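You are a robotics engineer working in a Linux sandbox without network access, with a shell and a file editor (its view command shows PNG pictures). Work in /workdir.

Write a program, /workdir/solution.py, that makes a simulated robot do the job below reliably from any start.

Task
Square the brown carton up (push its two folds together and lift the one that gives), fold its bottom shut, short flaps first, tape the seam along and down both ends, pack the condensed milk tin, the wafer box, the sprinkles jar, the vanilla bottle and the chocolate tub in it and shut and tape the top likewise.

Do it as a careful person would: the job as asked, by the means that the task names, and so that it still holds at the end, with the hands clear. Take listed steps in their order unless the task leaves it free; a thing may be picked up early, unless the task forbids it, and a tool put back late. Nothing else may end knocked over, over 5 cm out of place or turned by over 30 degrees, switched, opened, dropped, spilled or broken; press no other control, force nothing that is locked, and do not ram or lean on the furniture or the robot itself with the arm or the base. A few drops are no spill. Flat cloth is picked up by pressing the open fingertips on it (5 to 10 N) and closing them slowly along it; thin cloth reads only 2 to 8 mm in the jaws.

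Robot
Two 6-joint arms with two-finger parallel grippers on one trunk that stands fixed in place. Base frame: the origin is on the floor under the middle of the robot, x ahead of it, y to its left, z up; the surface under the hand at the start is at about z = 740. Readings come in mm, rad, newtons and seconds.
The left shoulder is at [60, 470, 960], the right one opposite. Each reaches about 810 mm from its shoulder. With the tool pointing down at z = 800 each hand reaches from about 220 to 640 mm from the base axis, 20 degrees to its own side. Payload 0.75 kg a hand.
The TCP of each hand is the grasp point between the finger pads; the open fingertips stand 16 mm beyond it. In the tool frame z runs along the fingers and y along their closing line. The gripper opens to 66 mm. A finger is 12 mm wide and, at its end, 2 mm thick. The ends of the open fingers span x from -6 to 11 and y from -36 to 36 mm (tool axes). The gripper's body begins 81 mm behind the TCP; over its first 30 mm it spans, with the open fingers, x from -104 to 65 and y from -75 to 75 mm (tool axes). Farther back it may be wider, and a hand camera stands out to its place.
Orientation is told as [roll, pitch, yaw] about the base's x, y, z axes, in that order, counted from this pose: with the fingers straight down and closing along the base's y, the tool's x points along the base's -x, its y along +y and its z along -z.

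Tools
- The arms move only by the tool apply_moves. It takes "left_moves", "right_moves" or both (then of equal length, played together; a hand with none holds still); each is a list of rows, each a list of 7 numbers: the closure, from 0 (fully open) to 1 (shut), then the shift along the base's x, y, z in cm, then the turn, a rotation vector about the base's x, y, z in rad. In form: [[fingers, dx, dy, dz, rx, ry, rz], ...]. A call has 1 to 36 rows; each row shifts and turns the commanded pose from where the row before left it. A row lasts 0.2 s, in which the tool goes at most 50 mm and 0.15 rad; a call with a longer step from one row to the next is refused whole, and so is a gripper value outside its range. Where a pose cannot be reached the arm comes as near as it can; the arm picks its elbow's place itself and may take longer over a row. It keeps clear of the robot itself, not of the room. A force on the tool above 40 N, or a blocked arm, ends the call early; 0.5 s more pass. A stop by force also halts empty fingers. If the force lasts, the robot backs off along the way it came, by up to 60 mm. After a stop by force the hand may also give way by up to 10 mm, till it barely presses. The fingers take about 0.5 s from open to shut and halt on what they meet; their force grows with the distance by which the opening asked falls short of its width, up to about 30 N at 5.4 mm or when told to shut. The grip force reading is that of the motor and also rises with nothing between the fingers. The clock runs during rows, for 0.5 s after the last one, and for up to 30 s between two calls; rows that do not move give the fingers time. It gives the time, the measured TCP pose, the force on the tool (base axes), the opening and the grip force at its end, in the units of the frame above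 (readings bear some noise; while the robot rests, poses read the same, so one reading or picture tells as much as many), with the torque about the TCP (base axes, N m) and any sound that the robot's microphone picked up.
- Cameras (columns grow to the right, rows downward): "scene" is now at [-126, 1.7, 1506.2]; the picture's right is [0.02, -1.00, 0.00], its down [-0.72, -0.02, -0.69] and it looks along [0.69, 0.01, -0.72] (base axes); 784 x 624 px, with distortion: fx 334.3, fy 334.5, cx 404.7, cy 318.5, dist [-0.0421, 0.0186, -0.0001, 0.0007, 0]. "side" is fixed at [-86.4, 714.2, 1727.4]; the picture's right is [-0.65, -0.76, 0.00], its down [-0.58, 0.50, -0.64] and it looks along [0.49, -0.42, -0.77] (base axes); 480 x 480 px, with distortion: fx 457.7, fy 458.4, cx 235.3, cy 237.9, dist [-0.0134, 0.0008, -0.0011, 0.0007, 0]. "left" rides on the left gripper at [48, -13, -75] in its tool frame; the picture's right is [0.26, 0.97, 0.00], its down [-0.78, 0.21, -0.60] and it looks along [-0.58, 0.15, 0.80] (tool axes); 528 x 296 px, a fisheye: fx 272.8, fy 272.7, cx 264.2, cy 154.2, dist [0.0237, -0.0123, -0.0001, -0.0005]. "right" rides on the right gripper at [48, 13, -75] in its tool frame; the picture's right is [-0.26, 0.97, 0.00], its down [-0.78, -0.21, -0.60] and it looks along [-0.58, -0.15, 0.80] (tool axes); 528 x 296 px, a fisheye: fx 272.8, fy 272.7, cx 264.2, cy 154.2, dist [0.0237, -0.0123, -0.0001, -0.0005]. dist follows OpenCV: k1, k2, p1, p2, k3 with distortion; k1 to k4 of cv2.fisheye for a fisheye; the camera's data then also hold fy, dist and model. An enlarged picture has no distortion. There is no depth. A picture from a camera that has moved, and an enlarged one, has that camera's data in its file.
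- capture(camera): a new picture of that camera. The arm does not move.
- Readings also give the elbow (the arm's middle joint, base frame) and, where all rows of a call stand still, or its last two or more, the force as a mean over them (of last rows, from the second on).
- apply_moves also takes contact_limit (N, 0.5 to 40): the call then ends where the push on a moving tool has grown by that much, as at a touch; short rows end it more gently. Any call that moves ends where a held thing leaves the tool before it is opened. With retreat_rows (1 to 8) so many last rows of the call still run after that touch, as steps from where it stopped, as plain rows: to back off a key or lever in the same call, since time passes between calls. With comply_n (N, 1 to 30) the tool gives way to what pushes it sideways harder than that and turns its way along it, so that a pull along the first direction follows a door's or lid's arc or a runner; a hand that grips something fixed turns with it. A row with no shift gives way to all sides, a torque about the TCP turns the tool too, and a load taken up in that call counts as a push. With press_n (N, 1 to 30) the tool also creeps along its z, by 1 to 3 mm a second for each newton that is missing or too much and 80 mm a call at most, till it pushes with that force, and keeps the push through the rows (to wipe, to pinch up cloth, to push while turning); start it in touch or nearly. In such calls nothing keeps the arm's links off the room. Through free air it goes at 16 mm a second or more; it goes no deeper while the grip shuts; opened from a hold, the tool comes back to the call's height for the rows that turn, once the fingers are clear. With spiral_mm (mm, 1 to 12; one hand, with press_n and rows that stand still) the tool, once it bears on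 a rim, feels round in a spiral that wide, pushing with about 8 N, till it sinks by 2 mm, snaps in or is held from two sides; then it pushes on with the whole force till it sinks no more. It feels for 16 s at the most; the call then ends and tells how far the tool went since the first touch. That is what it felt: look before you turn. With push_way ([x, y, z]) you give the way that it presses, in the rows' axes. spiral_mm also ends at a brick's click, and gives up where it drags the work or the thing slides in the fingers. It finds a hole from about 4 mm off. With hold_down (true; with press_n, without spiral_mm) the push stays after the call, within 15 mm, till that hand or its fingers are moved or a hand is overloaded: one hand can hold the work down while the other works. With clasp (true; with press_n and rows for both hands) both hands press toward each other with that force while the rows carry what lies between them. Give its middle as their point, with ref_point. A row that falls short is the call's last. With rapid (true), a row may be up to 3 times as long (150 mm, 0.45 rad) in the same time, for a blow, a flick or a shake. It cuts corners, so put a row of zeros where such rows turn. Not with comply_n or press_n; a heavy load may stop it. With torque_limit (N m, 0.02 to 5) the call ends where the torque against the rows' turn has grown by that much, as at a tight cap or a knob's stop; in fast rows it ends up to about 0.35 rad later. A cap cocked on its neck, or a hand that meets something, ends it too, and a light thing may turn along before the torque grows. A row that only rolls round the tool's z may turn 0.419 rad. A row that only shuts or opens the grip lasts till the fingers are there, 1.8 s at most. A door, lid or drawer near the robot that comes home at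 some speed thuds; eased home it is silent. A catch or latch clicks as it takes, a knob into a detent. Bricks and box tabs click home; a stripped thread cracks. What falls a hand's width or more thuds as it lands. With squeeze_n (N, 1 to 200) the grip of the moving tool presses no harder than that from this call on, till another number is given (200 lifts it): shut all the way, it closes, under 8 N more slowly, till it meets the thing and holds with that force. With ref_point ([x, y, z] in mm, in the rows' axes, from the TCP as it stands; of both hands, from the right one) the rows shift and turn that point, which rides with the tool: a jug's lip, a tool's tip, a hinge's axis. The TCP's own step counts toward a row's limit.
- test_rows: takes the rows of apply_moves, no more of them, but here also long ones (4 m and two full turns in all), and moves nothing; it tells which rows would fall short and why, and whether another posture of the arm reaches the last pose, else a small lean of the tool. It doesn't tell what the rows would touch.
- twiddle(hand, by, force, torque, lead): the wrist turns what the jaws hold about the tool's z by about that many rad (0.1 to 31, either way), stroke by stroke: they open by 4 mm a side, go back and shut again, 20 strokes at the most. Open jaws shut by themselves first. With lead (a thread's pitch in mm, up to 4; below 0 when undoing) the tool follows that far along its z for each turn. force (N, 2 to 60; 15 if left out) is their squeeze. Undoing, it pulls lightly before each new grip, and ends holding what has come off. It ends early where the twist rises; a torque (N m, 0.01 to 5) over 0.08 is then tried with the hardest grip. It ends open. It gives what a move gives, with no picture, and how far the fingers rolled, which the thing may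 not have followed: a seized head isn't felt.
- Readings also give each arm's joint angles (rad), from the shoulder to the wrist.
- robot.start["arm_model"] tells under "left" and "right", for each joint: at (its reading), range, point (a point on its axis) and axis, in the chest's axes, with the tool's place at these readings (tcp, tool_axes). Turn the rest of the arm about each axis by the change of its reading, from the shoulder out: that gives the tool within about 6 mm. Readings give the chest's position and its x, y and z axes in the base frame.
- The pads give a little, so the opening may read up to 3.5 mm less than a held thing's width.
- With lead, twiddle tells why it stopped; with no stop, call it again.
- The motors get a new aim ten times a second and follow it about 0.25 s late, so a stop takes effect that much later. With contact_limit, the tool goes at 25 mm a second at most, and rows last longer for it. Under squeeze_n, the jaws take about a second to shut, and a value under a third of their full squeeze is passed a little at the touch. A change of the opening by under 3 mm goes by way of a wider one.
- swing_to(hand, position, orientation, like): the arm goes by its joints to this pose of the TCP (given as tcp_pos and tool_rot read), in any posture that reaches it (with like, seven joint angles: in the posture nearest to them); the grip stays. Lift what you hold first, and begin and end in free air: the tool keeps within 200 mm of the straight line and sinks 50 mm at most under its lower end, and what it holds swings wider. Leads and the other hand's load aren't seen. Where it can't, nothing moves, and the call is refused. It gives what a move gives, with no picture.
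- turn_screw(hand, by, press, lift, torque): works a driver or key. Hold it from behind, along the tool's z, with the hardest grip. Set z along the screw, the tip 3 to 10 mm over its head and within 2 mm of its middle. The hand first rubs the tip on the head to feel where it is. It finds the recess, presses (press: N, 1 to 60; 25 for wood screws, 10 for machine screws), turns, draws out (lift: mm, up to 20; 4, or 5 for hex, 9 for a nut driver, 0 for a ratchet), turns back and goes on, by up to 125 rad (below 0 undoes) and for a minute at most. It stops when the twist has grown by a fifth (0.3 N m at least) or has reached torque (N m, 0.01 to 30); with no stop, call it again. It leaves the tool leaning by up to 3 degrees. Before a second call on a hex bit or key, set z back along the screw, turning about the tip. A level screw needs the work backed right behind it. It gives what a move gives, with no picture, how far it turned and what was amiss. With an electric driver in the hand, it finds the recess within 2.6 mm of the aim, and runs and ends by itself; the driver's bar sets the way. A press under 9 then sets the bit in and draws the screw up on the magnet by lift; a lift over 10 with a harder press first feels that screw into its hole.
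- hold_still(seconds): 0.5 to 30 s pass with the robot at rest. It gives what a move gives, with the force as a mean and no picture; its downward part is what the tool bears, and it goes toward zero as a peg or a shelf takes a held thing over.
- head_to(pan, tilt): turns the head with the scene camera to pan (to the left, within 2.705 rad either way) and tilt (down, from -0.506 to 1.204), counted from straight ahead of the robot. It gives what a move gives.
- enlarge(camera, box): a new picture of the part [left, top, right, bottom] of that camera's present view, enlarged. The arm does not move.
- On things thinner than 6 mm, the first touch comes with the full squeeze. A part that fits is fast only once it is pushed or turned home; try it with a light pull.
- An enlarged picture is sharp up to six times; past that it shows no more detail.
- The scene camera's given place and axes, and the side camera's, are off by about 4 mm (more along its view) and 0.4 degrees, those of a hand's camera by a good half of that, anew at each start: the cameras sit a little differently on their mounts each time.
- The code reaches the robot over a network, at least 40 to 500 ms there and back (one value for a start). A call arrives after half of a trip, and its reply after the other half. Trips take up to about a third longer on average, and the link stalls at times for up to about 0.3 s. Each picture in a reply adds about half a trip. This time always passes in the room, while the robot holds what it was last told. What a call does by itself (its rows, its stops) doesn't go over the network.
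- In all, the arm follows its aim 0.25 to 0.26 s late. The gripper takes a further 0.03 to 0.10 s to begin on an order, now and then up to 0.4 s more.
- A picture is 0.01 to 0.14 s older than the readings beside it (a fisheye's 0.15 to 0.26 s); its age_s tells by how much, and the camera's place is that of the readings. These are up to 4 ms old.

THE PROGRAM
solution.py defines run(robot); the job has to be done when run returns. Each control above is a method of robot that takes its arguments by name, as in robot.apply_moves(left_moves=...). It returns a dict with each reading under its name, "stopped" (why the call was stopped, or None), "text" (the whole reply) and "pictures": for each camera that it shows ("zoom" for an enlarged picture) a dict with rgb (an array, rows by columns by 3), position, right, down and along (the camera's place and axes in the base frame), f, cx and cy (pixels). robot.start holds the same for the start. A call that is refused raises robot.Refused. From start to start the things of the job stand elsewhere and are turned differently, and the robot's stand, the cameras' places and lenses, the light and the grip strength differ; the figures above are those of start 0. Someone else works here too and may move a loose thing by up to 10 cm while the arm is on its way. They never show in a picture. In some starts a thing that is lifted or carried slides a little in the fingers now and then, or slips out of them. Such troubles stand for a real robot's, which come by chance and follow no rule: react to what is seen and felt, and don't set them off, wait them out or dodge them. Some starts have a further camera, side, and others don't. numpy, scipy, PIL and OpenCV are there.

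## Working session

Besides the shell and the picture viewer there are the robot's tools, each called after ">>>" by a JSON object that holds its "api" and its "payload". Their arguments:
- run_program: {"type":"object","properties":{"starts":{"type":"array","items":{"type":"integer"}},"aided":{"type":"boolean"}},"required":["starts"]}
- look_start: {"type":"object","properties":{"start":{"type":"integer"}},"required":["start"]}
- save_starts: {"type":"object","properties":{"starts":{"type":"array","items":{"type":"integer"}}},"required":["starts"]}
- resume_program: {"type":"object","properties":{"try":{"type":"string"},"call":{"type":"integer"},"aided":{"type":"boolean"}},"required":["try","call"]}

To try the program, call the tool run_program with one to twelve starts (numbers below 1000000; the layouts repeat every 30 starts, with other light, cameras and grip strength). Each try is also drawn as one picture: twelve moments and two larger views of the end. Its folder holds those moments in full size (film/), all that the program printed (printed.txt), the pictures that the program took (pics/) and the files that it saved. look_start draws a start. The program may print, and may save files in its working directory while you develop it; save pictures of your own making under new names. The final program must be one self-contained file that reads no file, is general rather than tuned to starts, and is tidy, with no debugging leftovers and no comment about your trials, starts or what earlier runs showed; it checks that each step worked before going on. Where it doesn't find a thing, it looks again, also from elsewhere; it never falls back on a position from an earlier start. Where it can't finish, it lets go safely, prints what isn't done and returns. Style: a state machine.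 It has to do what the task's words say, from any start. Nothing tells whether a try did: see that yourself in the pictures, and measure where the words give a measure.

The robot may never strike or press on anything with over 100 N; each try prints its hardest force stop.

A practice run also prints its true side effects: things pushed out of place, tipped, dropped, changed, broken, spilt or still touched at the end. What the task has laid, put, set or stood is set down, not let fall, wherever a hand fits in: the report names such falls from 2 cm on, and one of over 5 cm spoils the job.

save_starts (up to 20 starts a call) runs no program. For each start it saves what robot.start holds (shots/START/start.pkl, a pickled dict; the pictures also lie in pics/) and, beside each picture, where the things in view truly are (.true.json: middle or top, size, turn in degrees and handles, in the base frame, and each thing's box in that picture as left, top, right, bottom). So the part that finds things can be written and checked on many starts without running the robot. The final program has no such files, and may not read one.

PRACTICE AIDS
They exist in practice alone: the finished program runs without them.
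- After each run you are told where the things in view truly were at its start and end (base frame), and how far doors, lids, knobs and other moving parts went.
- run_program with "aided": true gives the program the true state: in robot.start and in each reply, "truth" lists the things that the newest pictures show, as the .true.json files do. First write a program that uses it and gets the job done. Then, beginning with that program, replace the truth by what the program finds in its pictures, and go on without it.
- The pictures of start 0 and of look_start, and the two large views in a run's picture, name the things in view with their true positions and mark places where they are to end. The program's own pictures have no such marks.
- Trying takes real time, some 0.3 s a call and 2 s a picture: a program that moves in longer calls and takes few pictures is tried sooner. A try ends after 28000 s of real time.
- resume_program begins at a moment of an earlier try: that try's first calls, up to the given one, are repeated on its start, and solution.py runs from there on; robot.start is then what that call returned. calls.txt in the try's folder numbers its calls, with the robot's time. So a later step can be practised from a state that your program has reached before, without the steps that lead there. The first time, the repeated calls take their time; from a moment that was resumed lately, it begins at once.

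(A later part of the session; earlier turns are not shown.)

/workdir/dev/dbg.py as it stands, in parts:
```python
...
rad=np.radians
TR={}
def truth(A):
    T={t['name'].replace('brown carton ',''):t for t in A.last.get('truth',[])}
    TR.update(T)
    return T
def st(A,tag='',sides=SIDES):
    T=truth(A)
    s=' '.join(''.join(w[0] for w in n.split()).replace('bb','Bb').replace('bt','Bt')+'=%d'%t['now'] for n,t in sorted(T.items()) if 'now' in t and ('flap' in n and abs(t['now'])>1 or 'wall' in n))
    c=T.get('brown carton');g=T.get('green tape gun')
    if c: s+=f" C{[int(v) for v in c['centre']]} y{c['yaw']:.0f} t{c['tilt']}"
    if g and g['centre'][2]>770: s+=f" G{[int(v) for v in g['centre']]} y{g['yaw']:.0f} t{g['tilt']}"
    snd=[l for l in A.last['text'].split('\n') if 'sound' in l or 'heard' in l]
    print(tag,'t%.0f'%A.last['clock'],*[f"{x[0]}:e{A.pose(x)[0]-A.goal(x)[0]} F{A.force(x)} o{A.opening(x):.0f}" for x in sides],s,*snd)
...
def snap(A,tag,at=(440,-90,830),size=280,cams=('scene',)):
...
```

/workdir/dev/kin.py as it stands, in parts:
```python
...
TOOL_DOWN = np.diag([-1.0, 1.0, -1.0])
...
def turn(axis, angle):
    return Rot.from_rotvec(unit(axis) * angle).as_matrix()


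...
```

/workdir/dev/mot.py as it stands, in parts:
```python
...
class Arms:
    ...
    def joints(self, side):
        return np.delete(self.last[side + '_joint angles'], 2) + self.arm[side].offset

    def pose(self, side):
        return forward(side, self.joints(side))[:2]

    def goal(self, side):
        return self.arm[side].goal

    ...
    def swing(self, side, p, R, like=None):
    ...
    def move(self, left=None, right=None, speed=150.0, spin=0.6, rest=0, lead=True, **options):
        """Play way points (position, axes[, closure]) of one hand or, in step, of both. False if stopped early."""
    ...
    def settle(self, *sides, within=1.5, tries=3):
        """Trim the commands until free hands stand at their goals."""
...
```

View /workdir/v/a.jpg

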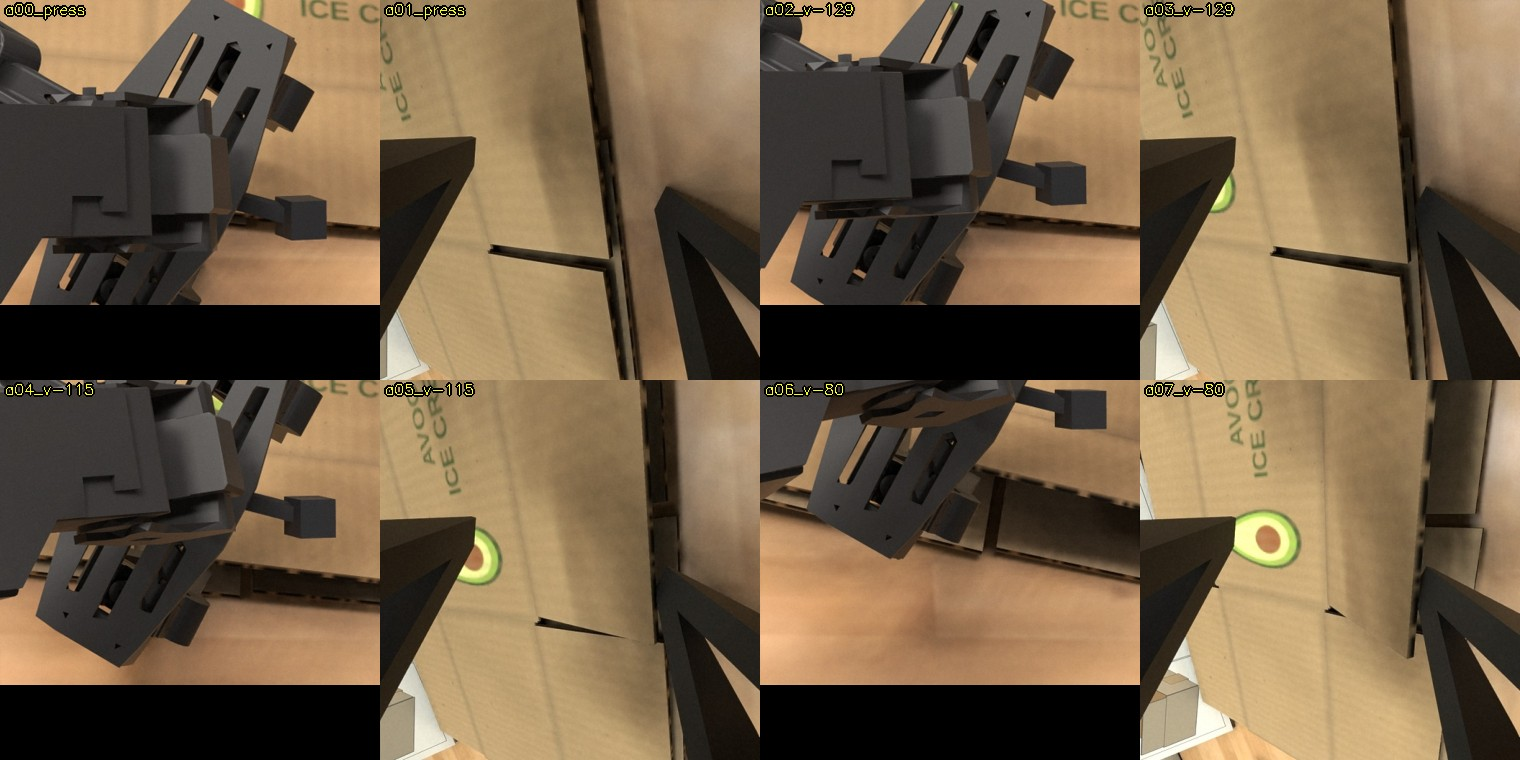

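```bash
cd /workdir
cat >> dev/dbg.py <<'E'
GRIP=np.array([-187.,34,-6])
def gun_frame(A):
    truth(A);g=TR['green tape gun'];R=turn(Z,rad(g['yaw']))
    return np.array(g['centre'])-R@[-141.5,50.5,0],R
def gunpose(roller,Rg,*g):
    return (np.array(roller,float)+Rg@GRIP,Rg@TOOL_DOWN,*g)
def use(T,psi):
    x=-Z*np.cos(rad(psi))-T*np.sin(rad(psi));z=np.cross(Z,T)
    return np.column_stack([x,np.cross(z,x),z])
def gst(A,tag,sides=('right',)):
    g=truth(A).get('green tape gun');p,R=A.pose('right')
    if g:
        Rg=R@TOOL_DOWN
        tag+=f" c{Rg.T@(g['centre']-p)+GRIP-[-141.5,50.5,0]} h{Rg.T@(g['handles'][0]-p)+GRIP-[-235,34,0]} foot{g['foot_top_z'][0]:.0f} M{A.last['right_moment']}"
    st(A,tag,sides)
E
cat > dev/e5.py <<'E'
def exp(A):
    Rg=turn(Z,rad(7));G=np.array([445,-399,769.])-Rg@[-141.5,50.5,0]
    A.swing('right',*gunpose(G+120*Z,Rg))
    A.move(right=gunpose(G+25*Z,Rg,.2));A.settle('right')
    A.move(right=gunpose(G,Rg),speed=40);gst(A,'down')
    A.move(right=(None,None,1),rest=3);gst(A,'grip');print(A.last['right_grasp_force'])
    for z in(15,40,120):
        A.move(right=gunpose(G+z*Z,Rg),speed=40);gst(A,f'lift{z}')
    snap(A,'lift',(450,-400,880),220,('scene','right'))
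    A.last=A.robot.hold_still(seconds=3);gst(A,'wait')
    A.move(right=gunpose(G+[0,150,280],Rg));gst(A,'high')
    p=A.goal('right')[0]
    R1=turn(X,np.pi/2)@TOOL_DOWN
    A.move(right=(p+[40,120,30],R1));gst(A,'rolled');print(A.joints('right'))
    snap(A,'rolled',(480,-150,1000),220,('scene',))
    A.move(right=gunpose([540,-200,880],use(-X,30)));gst(A,'use');print(A.joints('right'))
    snap(A,'use',(480,-200,950),220,('scene','side','right'))
E
dev/mk e5.py
```

```text
(no output)
```

>>> {"api": "run_program", "payload": {"starts": [0], "aided": true}}

```text
start 0: the program ran to its end; ended at 28 s after 20 calls; force stops 0; side effects: kit gun is still touched; picture: runs/011_start0/film.png
truly, at the start (base frame, mm): brown carton middle [493.0, -44.0, 742.0], turned -94.0 degrees; condensed milk tin middle [359.0, 205.0, 773.0], turned -3.0 degrees; brown carton inside top [444.0, -40.0, 818.0], turned -94.0 degrees; wafer box middle [442.0, 154.0, 780.0], turned 74.0 degrees; sprinkles jar middle [618.0, 144.0, 777.0], turned -4.0 degrees; vanilla bottle middle [548.0, 143.0, 781.0], turned 172.0 degrees; chocolate tub middle [643.0, 233.0, 767.0], turned 63.0 degrees; brown carton left bottom flap middle [405.0, -12.0, 748.0], turned to 0.0 degrees (shut 90.0, open 0.0); brown carton front bottom flap middle [399.0, -37.0, 742.0], turned to 0.0 degrees (shut 90.0, open 0.0); brown carton back bottom flap middle [388.0, -186.0, 751.0], turned to 0.0 degrees (shut 90.0, open 0.0); brown carton left wall middle [495.0, -19.0, 748.0], turned to 2.0 degrees (shut 90.0, open 0.0); brown carton back wall middle [481.0, -193.0, 751.0], turned to 178.0 degrees (shut 90.0, open 0.0); brown carton left top flap middle [585.0, -26.0, 748.0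], turned to 0.0 degrees (shut 90.0, open 0.0); brown carton front top flap middle [587.0, -51.0, 742.0], turned to 0.0 degrees (shut 90.0, open 0.0); brown carton back top flap middle [575.0, -201.0, 751.0], turned to 0.0 degrees (shut 90.0, open 0.0); yellow pudding basin middle [465.0, 510.0, 776.0], turned -90.0 degrees
truly, at the end (base frame, mm): brown carton middle [493.0, -44.0, 742.0], turned -94.0 degrees; condensed milk tin middle [359.0, 205.0, 773.0], turned -3.0 degrees; brown carton inside top [444.0, -40.0, 818.0], turned -94.0 degrees; wafer box middle [442.0, 154.0, 780.0], turned 74.0 degrees; sprinkles jar middle [618.0, 144.0, 777.0], turned -4.0 degrees; vanilla bottle middle [548.0, 143.0, 781.0], turned 172.0 degrees; chocolate tub middle [643.0, 233.0, 767.0], turned 63.0 degrees; green tape gun middle [504.0, -155.0, 1022.0], turned 60.0 degrees; brown carton back wall middle [481.0, -193.0, 751.0], turned to 178.0 degrees (shut 90.0, open 0.0); brown carton back bottom flap middle [388.0, -186.0, 751.0], turned to 0.0 degrees (shut 90.0, open 0.0); brown carton back top flap middle [575.0, -201.0, 751.0], turned to 0.0 degrees (shut 90.0, open 0.0); carton leaflet middle [734.0, -142.0, 873.0], turned -90.0 degrees; brown carton left wall middle [495.0, -19.0, 748.0], turned to 2.0 degrees (shut 90.0, open 0.0); brown carton front bottom flap middle [399.0, -37.0, 742.0], turned to 0.0 degrees (shut 90.0, open 0.0); brown carton left bottom flap middle [405.0, -12.0, 748.0], turned to 0.0 degrees (shut 90.0, open 0.0); brown carton front top flap middle [587.0, -51.0, 742.0], turned to 0.0 degrees (shut 90.0, open 0.0)
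truly, parts that move: brown carton left bottom flap turns from 90 (shut) to 0 (open) degrees: 0 at the start, 0 to 0 on the way, 0 at the end; brown carton front bottom flap turns from 90 (shut) to 0 (open) degrees: 0 at the start, 0 to 0 on the way, 0 at the end; brown carton back bottom flap turns from 90 (shut) to 0 (open) degrees: 0 at the start, 0 to 0 on the way, 0 at the end; brown carton left wall turns from 90 (shut) to 0 (open) degrees: 2 at the start, 2 to 2 on the way, 2 at the end; brown carton back wall turns from 90 (shut) to 0 (open) degrees: 178 at the start, 178 to 178 on the way, 178 at the end; brown carton left top flap turns from 90 (shut) to 0 (open) degrees: 0 at the start, 0 to 0 on the way, 0 at the end; brown carton front top flap turns from 90 (shut) to 0 (open) degrees: 0 at the start, 0 to 0 on the way, 0 at the end; brown carton back top flap turns from 90 (shut) to 0 (open) degrees: 0 at the start, 0 to 0 on the way, 0 at the end
```

```bash
/workdir/dev/last 3 440; tail -n 5 /workdir/runs/011*/calls.txt
```

```text
/workdir/runs/011_start0
down c[-1.3 -0.8 -2.3] h[-1.6 -1. -1.8] foot740 M[-0.02, 0.19, 0.05] t8 r:e[1.3 1. 2. ] F[-1.5 0.1 2.7] o53 C[493, -44, 742] y-94 t0
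grip c[-0.6 2.1 -1.7] h[-1.6 3.9 -0.9] foot740 M[0.1, 0.23, -0.04] t10 r:e[1.9 1. 1.4] F[0. -0.3 5.8] o22 C[493, -44, 742] y-94 t0
30.5
lift15 c[-0.8 3.9 -3.8] h[-1. 3.4 1.1] foot738 M[-0.15, 0.03, -0.02] t11 r:e[-1.8 0.3 -3.6] F[-0.1 -0.8 -7.2] o22 C[493, -44, 742] y-94 t0 G[442, -395, 776] y7 t3
lift40 c[0.6 4.1 -12.5] h[2.4 3.4 6.2] foot737 M[-0.11, 0.04, -0.03] t12 r:e[2.8 1. -0.3] F[0.2 -0.4 -9. ] o22 C[493, -44, 742] y-94 t0 G[448, -394, 796] y7 t11
lift120 c[-3.9 3.4 -37.2] h[15.1 2.6 18.9] foot734 M[-0.06, 0.05, -0.04] t15 r:e[3.2 2.2 -0.8] F[1.2 0.4 -8.5] o22 C[493, -44, 742] y-94 t0 G[444, -394, 851] y7 t37
wait c[-4.5 3.4 -38. ] h[15.7 3.5 19.2] foot734 M[-0.08, 0.11, -0.02] t19 r:e[3.8 2.3 0.9] F[1.6 -0.3 -7.1] o22 rw=2 C[493, -44, 742] y-94 t0 G[444, -394, 852] y7 t38
high c[-4.9 2.7 -38. ] h[15.5 2.4 20.3] foot893 M[-0.04, 0.16, 0.01] t21 r:e[-1.1 3.2 0.9] F[-5.7 -3.7 -7.3] o22 bw=178 lw=2 rw=2 C[493, -44, 742] y-94 t0 G[439, -244, 1012] y6 t38
rolled c[-6. 1.7 -41.3] h[14.9 0.8 17. ] foot1015 M[-0.33, 0.28, -0.08] t25 r:e[-3.2 3.5 -5.3] F[-0.2 0.7 -1.3] o22 bw=178 lw=2 rw=2 C[493, -44, 742] y-94 t0 G[478, -111, 1084] y40 t89
[0.3 0.3 1.8 1.7 1.3 -0.5]
use c[-2.3 -4.7 -41.6] h[17.3 -5.2 17.4] foot871 M[-0.27, 0.19, -0.22] t28 r:e[-1.8 4.4 -3.5] F[-7. -0.8 -3.6] o22 bw=178 lw=2 C[493, -44, 742] y-94 t0 G[505, -154, 1023] y60 t122
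[0.2 0.4 1.7 1.7 1.4 0.5]
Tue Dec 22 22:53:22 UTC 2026
16 24.9 s enlarge
17 27.5 s apply_moves
18 27.6 s enlarge
19 27.9 s enlarge
20 28.1 s enlarge
```

View /workdir/v/a.jpg

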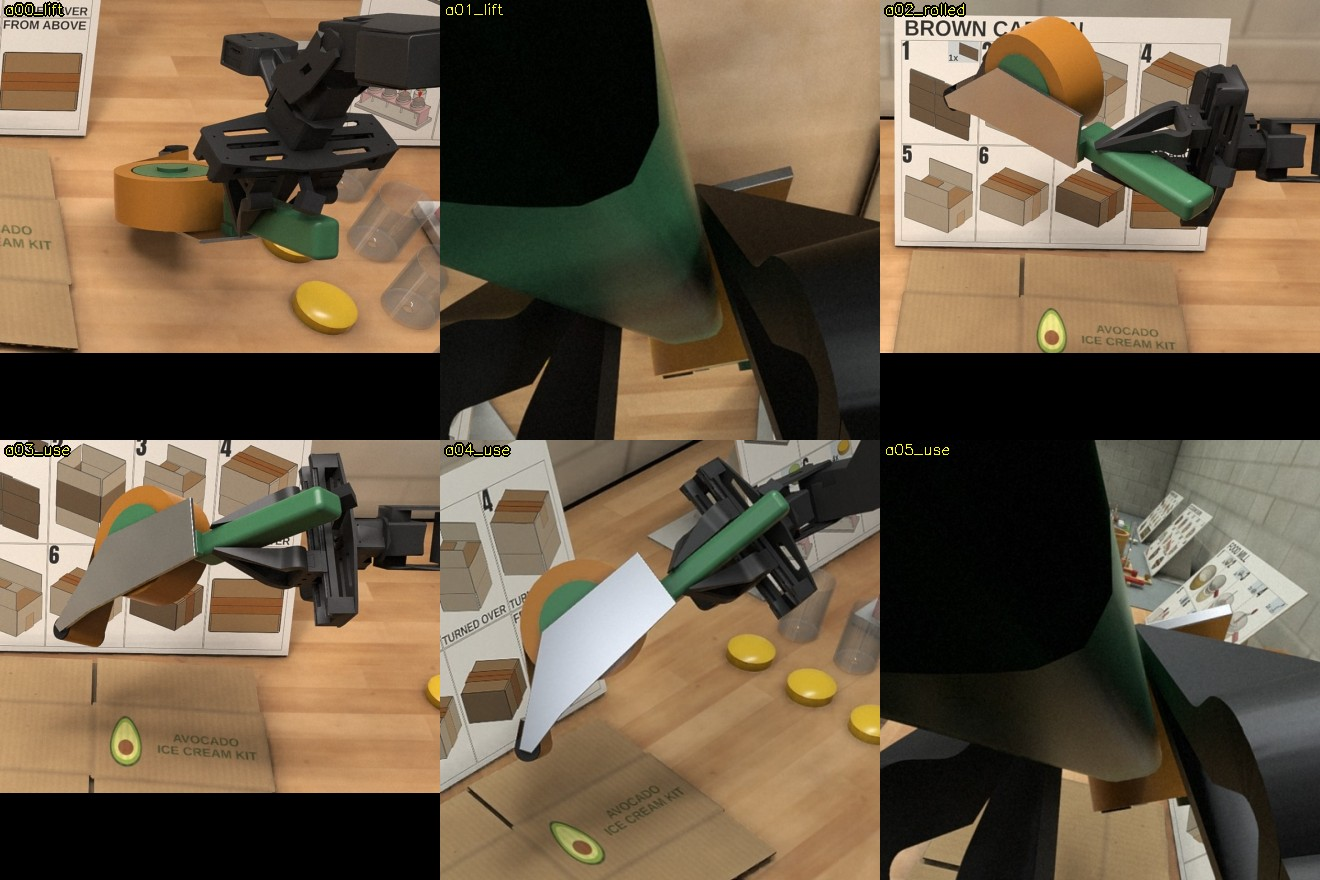

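```bash
cd /workdir
python3 - <<'E'
s=open('/workdir/dev/dbg.py').read()
s=s.replace("GRIP=np.array([-187.,34,-6])","GRIP=np.array([-190.,34,-3]);HOLD=turn(Y,rad(-37))@TOOL_DOWN")
s=s.replace("Rg@TOOL_DOWN,*g","Rg@HOLD,*g").replace("Rg=R@TOOL_DOWN","Rg=R@HOLD.T")
open('/workdir/dev/dbg.py','w').write(s)
E
cat > dev/e5.py <<'E'
def exp(A):
    Rg=turn(Z,rad(7));G=np.array([445,-399,769.])-Rg@[-141.5,50.5,0]
    A.swing('right',*gunpose(G+120*Z,Rg))
    A.move(right=gunpose(G+25*Z,Rg,.2));A.settle('right')
    A.move(right=gunpose(G,Rg),speed=40);gst(A,'down')
    A.move(right=(None,None,1),rest=3);gst(A,'grip')
    A.arm['right'].loads=[(HOLD.T@([-125,45,0]-GRIP),-3.7*Z)]
    A.move(right=gunpose(G+120*Z,Rg),speed=60);gst(A,f'lift')
    A.move(right=gunpose(G+[0,150,250],Rg))
    A.move(right=gunpose([560,-150,850],use(-X,30)));gst(A,'use');print(A.joints('right'))
    A.move(right=gunpose([560,-150,780],use(-X,30)));gst(A,'near')
    snap(A,'use',(500,-150,830),150,('scene','right'))
    for z in(770,765,760,755):
        A.move(right=gunpose([560,-150,z],use(-X,30)));gst(A,f'z{z}')
    snap(A,'touch',(540,-150,760),100,('scene','side'))
    for x in(550,530,500,470):
        A.move(right=gunpose([x,-150,756],use(-X,30)),speed=30);gst(A,f'x{x}')
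    snap(A,'pulled',(520,-150,760),100,('scene','side'))
    print(A.last['text'][-300:])
E
dev/mk e5.py
```

```text
(no output)
```

>>> {"api": "run_program", "payload": {"starts": [0], "aided": true}}

```text
start 0: the program ran to its end; ended at 37 s after 26 calls; force stops 1, the hardest at 40 N; side effects: none; picture: runs/012_start0/film.png
truly, at the start (base frame, mm): brown carton middle [493.0, -44.0, 742.0], turned -94.0 degrees; condensed milk tin middle [359.0, 205.0, 773.0], turned -3.0 degrees; brown carton inside top [444.0, -40.0, 818.0], turned -94.0 degrees; wafer box middle [442.0, 154.0, 780.0], turned 74.0 degrees; sprinkles jar middle [618.0, 144.0, 777.0], turned -4.0 degrees; vanilla bottle middle [548.0, 143.0, 781.0], turned 172.0 degrees; chocolate tub middle [643.0, 233.0, 767.0], turned 63.0 degrees; brown carton left bottom flap middle [405.0, -12.0, 748.0], turned to 0.0 degrees (shut 90.0, open 0.0); brown carton front bottom flap middle [399.0, -37.0, 742.0], turned to 0.0 degrees (shut 90.0, open 0.0); brown carton back bottom flap middle [388.0, -186.0, 751.0], turned to 0.0 degrees (shut 90.0, open 0.0); brown carton left wall middle [495.0, -19.0, 748.0], turned to 2.0 degrees (shut 90.0, open 0.0); brown carton back wall middle [481.0, -193.0, 751.0], turned to 178.0 degrees (shut 90.0, open 0.0); brown carton left top flap middle [585.0, -26.0, 748.0], turned to 0.0 degrees (shut 90.0, open 0.0); brown carton front top flap middle [587.0, -51.0, 742.0], turned to 0.0 degrees (shut 90.0, open 0.0); brown carton back top flap middle [575.0, -201.0, 751.0], turned to 0.0 degrees (shut 90.0, open 0.0); yellow pudding basin middle [465.0, 510.0, 776.0], turned -90.0 degrees
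truly, at the end (base frame, mm): brown carton middle [493.0, -44.0, 742.0], turned -94.0 degrees; condensed milk tin middle [359.0, 205.0, 773.0], turned -3.0 degrees; brown carton inside top [444.0, -40.0, 818.0], turned -94.0 degrees; wafer box middle [442.0, 154.0, 780.0], turned 74.0 degrees; sprinkles jar middle [618.0, 144.0, 777.0], turned -4.0 degrees; vanilla bottle middle [548.0, 143.0, 781.0], turned 172.0 degrees; chocolate tub middle [643.0, 233.0, 767.0], turned 63.0 degrees; brown carton back bottom flap middle [388.0, -186.0, 751.0], turned to 0.0 degrees (shut 90.0, open 0.0); brown carton back wall middle [481.0, -193.0, 751.0], turned to 178.0 degrees (shut 90.0, open 0.0); brown carton front bottom flap middle [399.0, -37.0, 742.0], turned to 0.0 degrees (shut 90.0, open 0.0); brown carton left bottom flap middle [405.0, -12.0, 748.0], turned to 0.0 degrees (shut 90.0, open 0.0); brown carton left wall middle [495.0, -19.0, 748.0], turned to 2.0 degrees (shut 90.0, open 0.0); brown carton back top flap middle [575.0, -201.0, 751.0], turned to 0.0 degrees (shut 90.0, open 0.0); brown carton front top flap middle [587.0, -51.0, 742.0], turned to 0.0 degrees (shut 90.0, open 0.0); brown carton left top flap middle [585.0, -26.0, 748.0], turned to 0.0 degrees (shut 90.0, open 0.0); green tape gun middle [448.0, -403.0, 769.0], turned 4.0 degrees
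truly, parts that move: brown carton left bottom flap turns from 90 (shut) to 0 (open) degrees: 0 at the start, 0 to 0 on the way, 0 at the end; brown carton front bottom flap turns from 90 (shut) to 0 (open) degrees: 0 at the start, 0 to 0 on the way, 0 at the end; brown carton back bottom flap turns from 90 (shut) to 0 (open) degrees: 0 at the start, 0 to 0 on the way, 0 at the end; brown carton left wall turns from 90 (shut) to 0 (open) degrees: 2 at the start, 2 to 2 on the way, 2 at the end; brown carton back wall turns from 90 (shut) to 0 (open) degrees: 178 at the start, 178 to 178 on the way, 178 at the end; brown carton left top flap turns from 90 (shut) to 0 (open) degrees: 0 at the start, 0 to 0 on the way, 0 at the end; brown carton front top flap turns from 90 (shut) to 0 (open) degrees: 0 at the start, 0 to 0 on the way, 0 at the end; brown carton back top flap turns from 90 (shut) to 0 (open) degrees: 0 at the start, 0 to 0 on the way, 0 at the end
```

```bash
/workdir/dev/last 3 440; tail -n 12 /workdir/runs/012*/calls.txt | tr '\n' ';'
```

```text
/workdir/runs/012_start0
down c[2.7 -5.7 -49.8] h[2. -3.1 -49.5] foot740 M[0.02, 0.19, 0.0] t8 r:e[-3.1 4. 49.7] F[0.1 0.6 2.7] o53 C[493, -44, 742] y-94 t0
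grip c[2.7 -5.1 -49.1] h[2.1 -3.1 -48.9] foot740 M[0.03, -0.15, 0.03] t10 r:e[-3. 3.8 49. ] F[-0.9 -0.4 1.9] o0 C[493, -44, 742] y-94 t0
lift c[6.6 -4. -84.2] h[6. -1.9 -85.5] foot740 M[-0.05, -0.16, -0.01] t12 r:e[-5.7 2.7 -35. ] F[-0.1 2.2 -4.3] o0 C[493, -44, 742] y-94 t0
use c[24.1 -103.7 75. ] h[84.5 -170.2 108. ] foot740 M[-0.14, -0.08, -0.08] t17 r:e[5.8 -167.1 -169.3] F[-4.7 -0.2 1.5] o0 bw=178 C[493, -44, 742] y-94 t0
[0. 0.4 2. 1.3 0.8 0.5]
near c[-38.6 -68.7 79. ] h[19.8 -134.5 110.9] foot734 M[-0.12, 0.1, 0.03] t18 r:e[-1.1 -171.6 -169.3] F[-1.5 0.5 9.9] o0 bw=178 C[493, -44, 742] y-94 t0 G[445, -401, 772] y6 t9
z770 c[-42.6 -69.4 79.8] h[12.5 -133.4 111. ] foot731 M[-0.26, 0.26, -0.02] t19 r:e[1.8 -171.1 -158.8] F[-7. -1.1 21.5] o0 bw=178 rw=2 C[493, -44, 742] y-94 t0 G[445, -400, 774] y5 t10
z765 c[-43.7 -69.1 79.9] h[8.3 -132.8 110.5] foot730 M[-0.55, 0.41, -0.2] t20 r:e[2.8 -170.1 -153.3] F[-10.7 -0.1 28.2] o0 bw=178 rw=2 C[493, -44, 742] y-94 t0 G[446, -399, 775] y5 t10
z760 c[-45. -68.5 79.5] h[7.7 -132.2 110.7] foot731 M[-0.83, 0.55, -0.32] t21 r:e[4.3 -171.1 -149.3] F[-13.6 -1.2 34.9] o0 bw=178 rw=2 C[493, -44, 742] y-94 t0 G[447, -399, 775] y4 t10
STOP stopped in row 1 (right hand): the force on the tool passed its limit at 40 N (the readings are from after the stop); the commanded pose is now the measured one
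z755 c[-40.2 -75.3 80.9] h[14.7 -140.1 111.8] foot736 M[0.01, 0.02, 0.05] t22 r:e[0. 0. 0.] F[1.8 1.2 1. ] o0 bw=178 rw=2 C[493, -44, 742] y-94 t0 G[448, -400, 771] y4 t5
x550 t31 r:e[2.2 3.6 12.8] F[0.8 -0.1 -3.5] o0 bw=178 lw=2 C[493, -44, 742] y-94 t0
x530 t33 r:e[1.3 2. 8.8] F[5.5 1.3 -2.4] o0 bw=178 lw=2 C[493, -44, 742] y-94 t0
x500 c[107.2 -97.8 256.3] h[152.8 -159.9 280.1] foot740 M[0.07, 0.04, 0.15] t34 r:e[1.6 2.3 8.2] F[5. 0.9 -1.6] o0 bw=178 lw=2 C[493, -44, 742] y-94 t0
x470 c[122.2 -72.8 256.2] h[167.4 -134.8 279.6] foot740 M[0.07, 0.04, 0.12] t36 r:e[0.9 1.5 8.5] F[5.5 2.4 -2.2] o0 bw=178 lw=2 C[493, -44, 742] y-94 t0
0.0, 2.159, 1.745, 0.599, 0.375]
right_elbow: [148.9, -420.0, 1247.9]
right joints allow a turn about the tool's z of: [2.618, -3.316]
chest position: [0.0, -0.2, 960.0]
chest axes: [[1.0, 0.0, 0.0], [0.0, 1.0, 0.0], [0.0, 0.0, 1.0]]
head pan, tilt: [0.021, 0.81]
stops so far: 1, the hardest at 40 N
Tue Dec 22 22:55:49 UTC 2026
15 20.0 s apply_moves;16 20.9 s apply_moves;17 22.0 s apply_moves;18 22.2 s enlarge;19 22.4 s enlarge;20 30.4 s apply_moves;21 31.3 s apply_moves;22 32.7 s apply_moves;23 34.4 s apply_moves;24 36.0 s apply_moves;25 36.2 s enlarge;26 36.4 s enlarge;
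```

View /workdir/v/a.jpg

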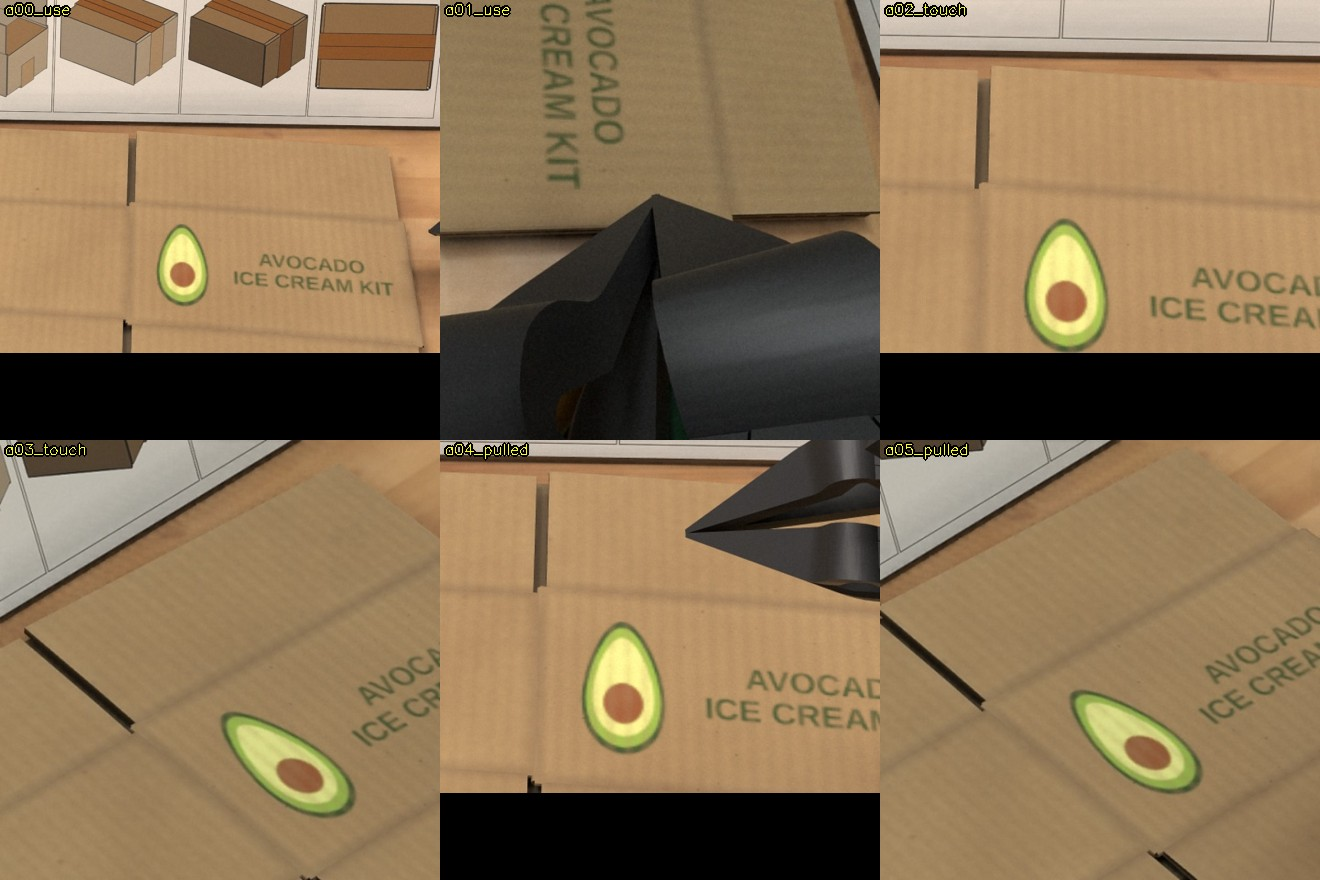

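```bash
cd /workdir; cat dev/kin.py dev/arm.py
```

```text
import numpy as np
import cv2
from scipy.spatial.transform import Rotation as Rot

TOOL_DOWN = np.diag([-1.0, 1.0, -1.0])


def unit(v):
    v = np.asarray(v, float)
    return v / np.linalg.norm(v)


def turn(axis, angle):
    return Rot.from_rotvec(unit(axis) * angle).as_matrix()


def rpy_to_axes(rpy):
    return Rot.from_euler('xyz', rpy).as_matrix() @ TOOL_DOWN


def axes_to_rpy(R):
    return Rot.from_matrix(R @ TOOL_DOWN).as_euler('xyz')


def tool_axes(z, x):
    z = unit(z)
    x = unit(np.asarray(x, float) - z * np.dot(x, z))
    return np.column_stack([x, np.cross(z, x), z])


class Cam:
    def __init__(self, pic):
        self.rgb = pic.get('rgb')
        self.pos = np.array(pic['position'], float)
        u, _, vt = np.linalg.svd(np.column_stack([pic['right'], pic['down'], pic['along']]))
        self.R = u @ vt
        self.f = np.array([pic['f'], pic.get('fy', pic['f'])], float)
        self.c = np.array([pic['cx'], pic['cy']], float)
        self.dist = np.array(pic['dist'], float) if pic.get('dist') is not None else None
        self.fisheye = pic.get('model') == 'fisheye'

    def project(self, P):
        q = (np.asarray(P, float) - self.pos) @ self.R
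        if self.fisheye:
            r = np.hypot(q[..., 0], q[..., 1]) + 1e-9
            t = np.arctan2(r, q[..., 2])
            k = self.dist
            td = t * (1 + k[0] * t**2 + k[1] * t**4 + k[2] * t**6 + k[3] * t**8)
            return q[..., :2] * (td / r)[..., None] * self.f + self.c
        x, y = q[..., 0] / q[..., 2], q[..., 1] / q[..., 2]
        if self.dist is not None:
            k1, k2, p1, p2, k3 = self.dist
            r2 = x * x + y * y
            s = 1 + k1 * r2 + k2 * r2**2 + k3 * r2**3
            x, y = x * s + 2 * p1 * x * y + p2 * (r2 + 2 * x * x), y * s + p1 * (r2 + 2 * y * y) + 2 * p2 * x * y
        return np.stack([x, y], -1) * self.f + self.c

    def rays(self, uv):
        uv = np.asarray(uv, float)
        n = ((uv - self.c) / self.f).reshape(-1, 1, 2)
        if self.fisheye:
            n = cv2.fisheye.undistortPoints(n, np.eye(3), self.dist)
        elif self.dist is not None:
            n = cv2.undistortPoints(n, np.eye(3), self.dist)
        n = n.reshape(uv.shape)
        d = np.concatenate([n, np.ones(uv.shape[:-1] + (1,))], -1) @ self.R.T
        return d / np.linalg.norm(d, axis=-1, keepdims=True)

    def on_level(self, uv, z):
        d = self.rays(uv)
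        return self.pos + d * ((z - self.pos[2]) / d[..., 2])[..., None]


SHOULDER = {'left': np.array([60.0, 470.0, 960.0]), 'right': np.array([60.0, -470.0, 960.0])}
UPPER, FORE, HAND, CRANK = np.hypot(300, 60), 300.0, 200.0, np.arctan2(60, 300)
LOW = np.array([-3.054, -1.815, 0.035, -3.054, -1.832, -3.054])
HIGH = np.array([3.054, 1.221, 3.106, 3.054, 2.199, 3.054])
MIRROR = {'left': np.array([-1, 1, 1, -1, 1, -1.0]), 'right': np.ones(6)}
X, Y, Z = np.eye(3)


def forward(side, q):
    q = np.asarray(q) * MIRROR[side]
    R = turn(Z, q[0]) @ turn(Y, q[1])
    elbow = SHOULDER[side] + R @ [60, 0, 300]
    R = R @ turn(Y, q[2])
    wrist = elbow + R @ [0, 0, FORE]
    R = R @ turn(Z, q[3]) @ turn(Y, q[4]) @ turn(Z, q[5])
    return wrist + R @ [0, 0, HAND], R, wrist, elbow


def postures(side, p, R):
    """Both elbow-up joint solutions of a tool pose; none where the wrist is out of reach."""
    w = p - HAND * R[:, 2] - SHOULDER[side]
    d = np.linalg.norm(w)
    if d > UPPER + FORE - 1:
        return []
    bend = np.arccos((d * d - UPPER**2 - FORE**2) / (2 * UPPER * FORE))
    lean = np.arctan2(np.hypot(w[0], w[1]), w[2]) - np.arctan2(FORE * np.sin(bend), UPPER + FORE * np.cos(bend))
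    q0, q1, q2 = np.arctan2(w[1], w[0]), lean - CRANK, bend + CRANK
    M = (turn(Z, q0) @ turn(Y, q1 + q2)).T @ R
    out = []
    for s in (1, -1):
        q4 = s * np.arccos(np.clip(M[2, 2], -1, 1))
        q3, q5 = np.arctan2(s * M[1, 2], s * M[0, 2]), np.arctan2(s * M[2, 1], -s * M[2, 0])
        out.append(np.array([q0, q1, q2, q3, q4, q5]) * MIRROR[side])
    return out
```

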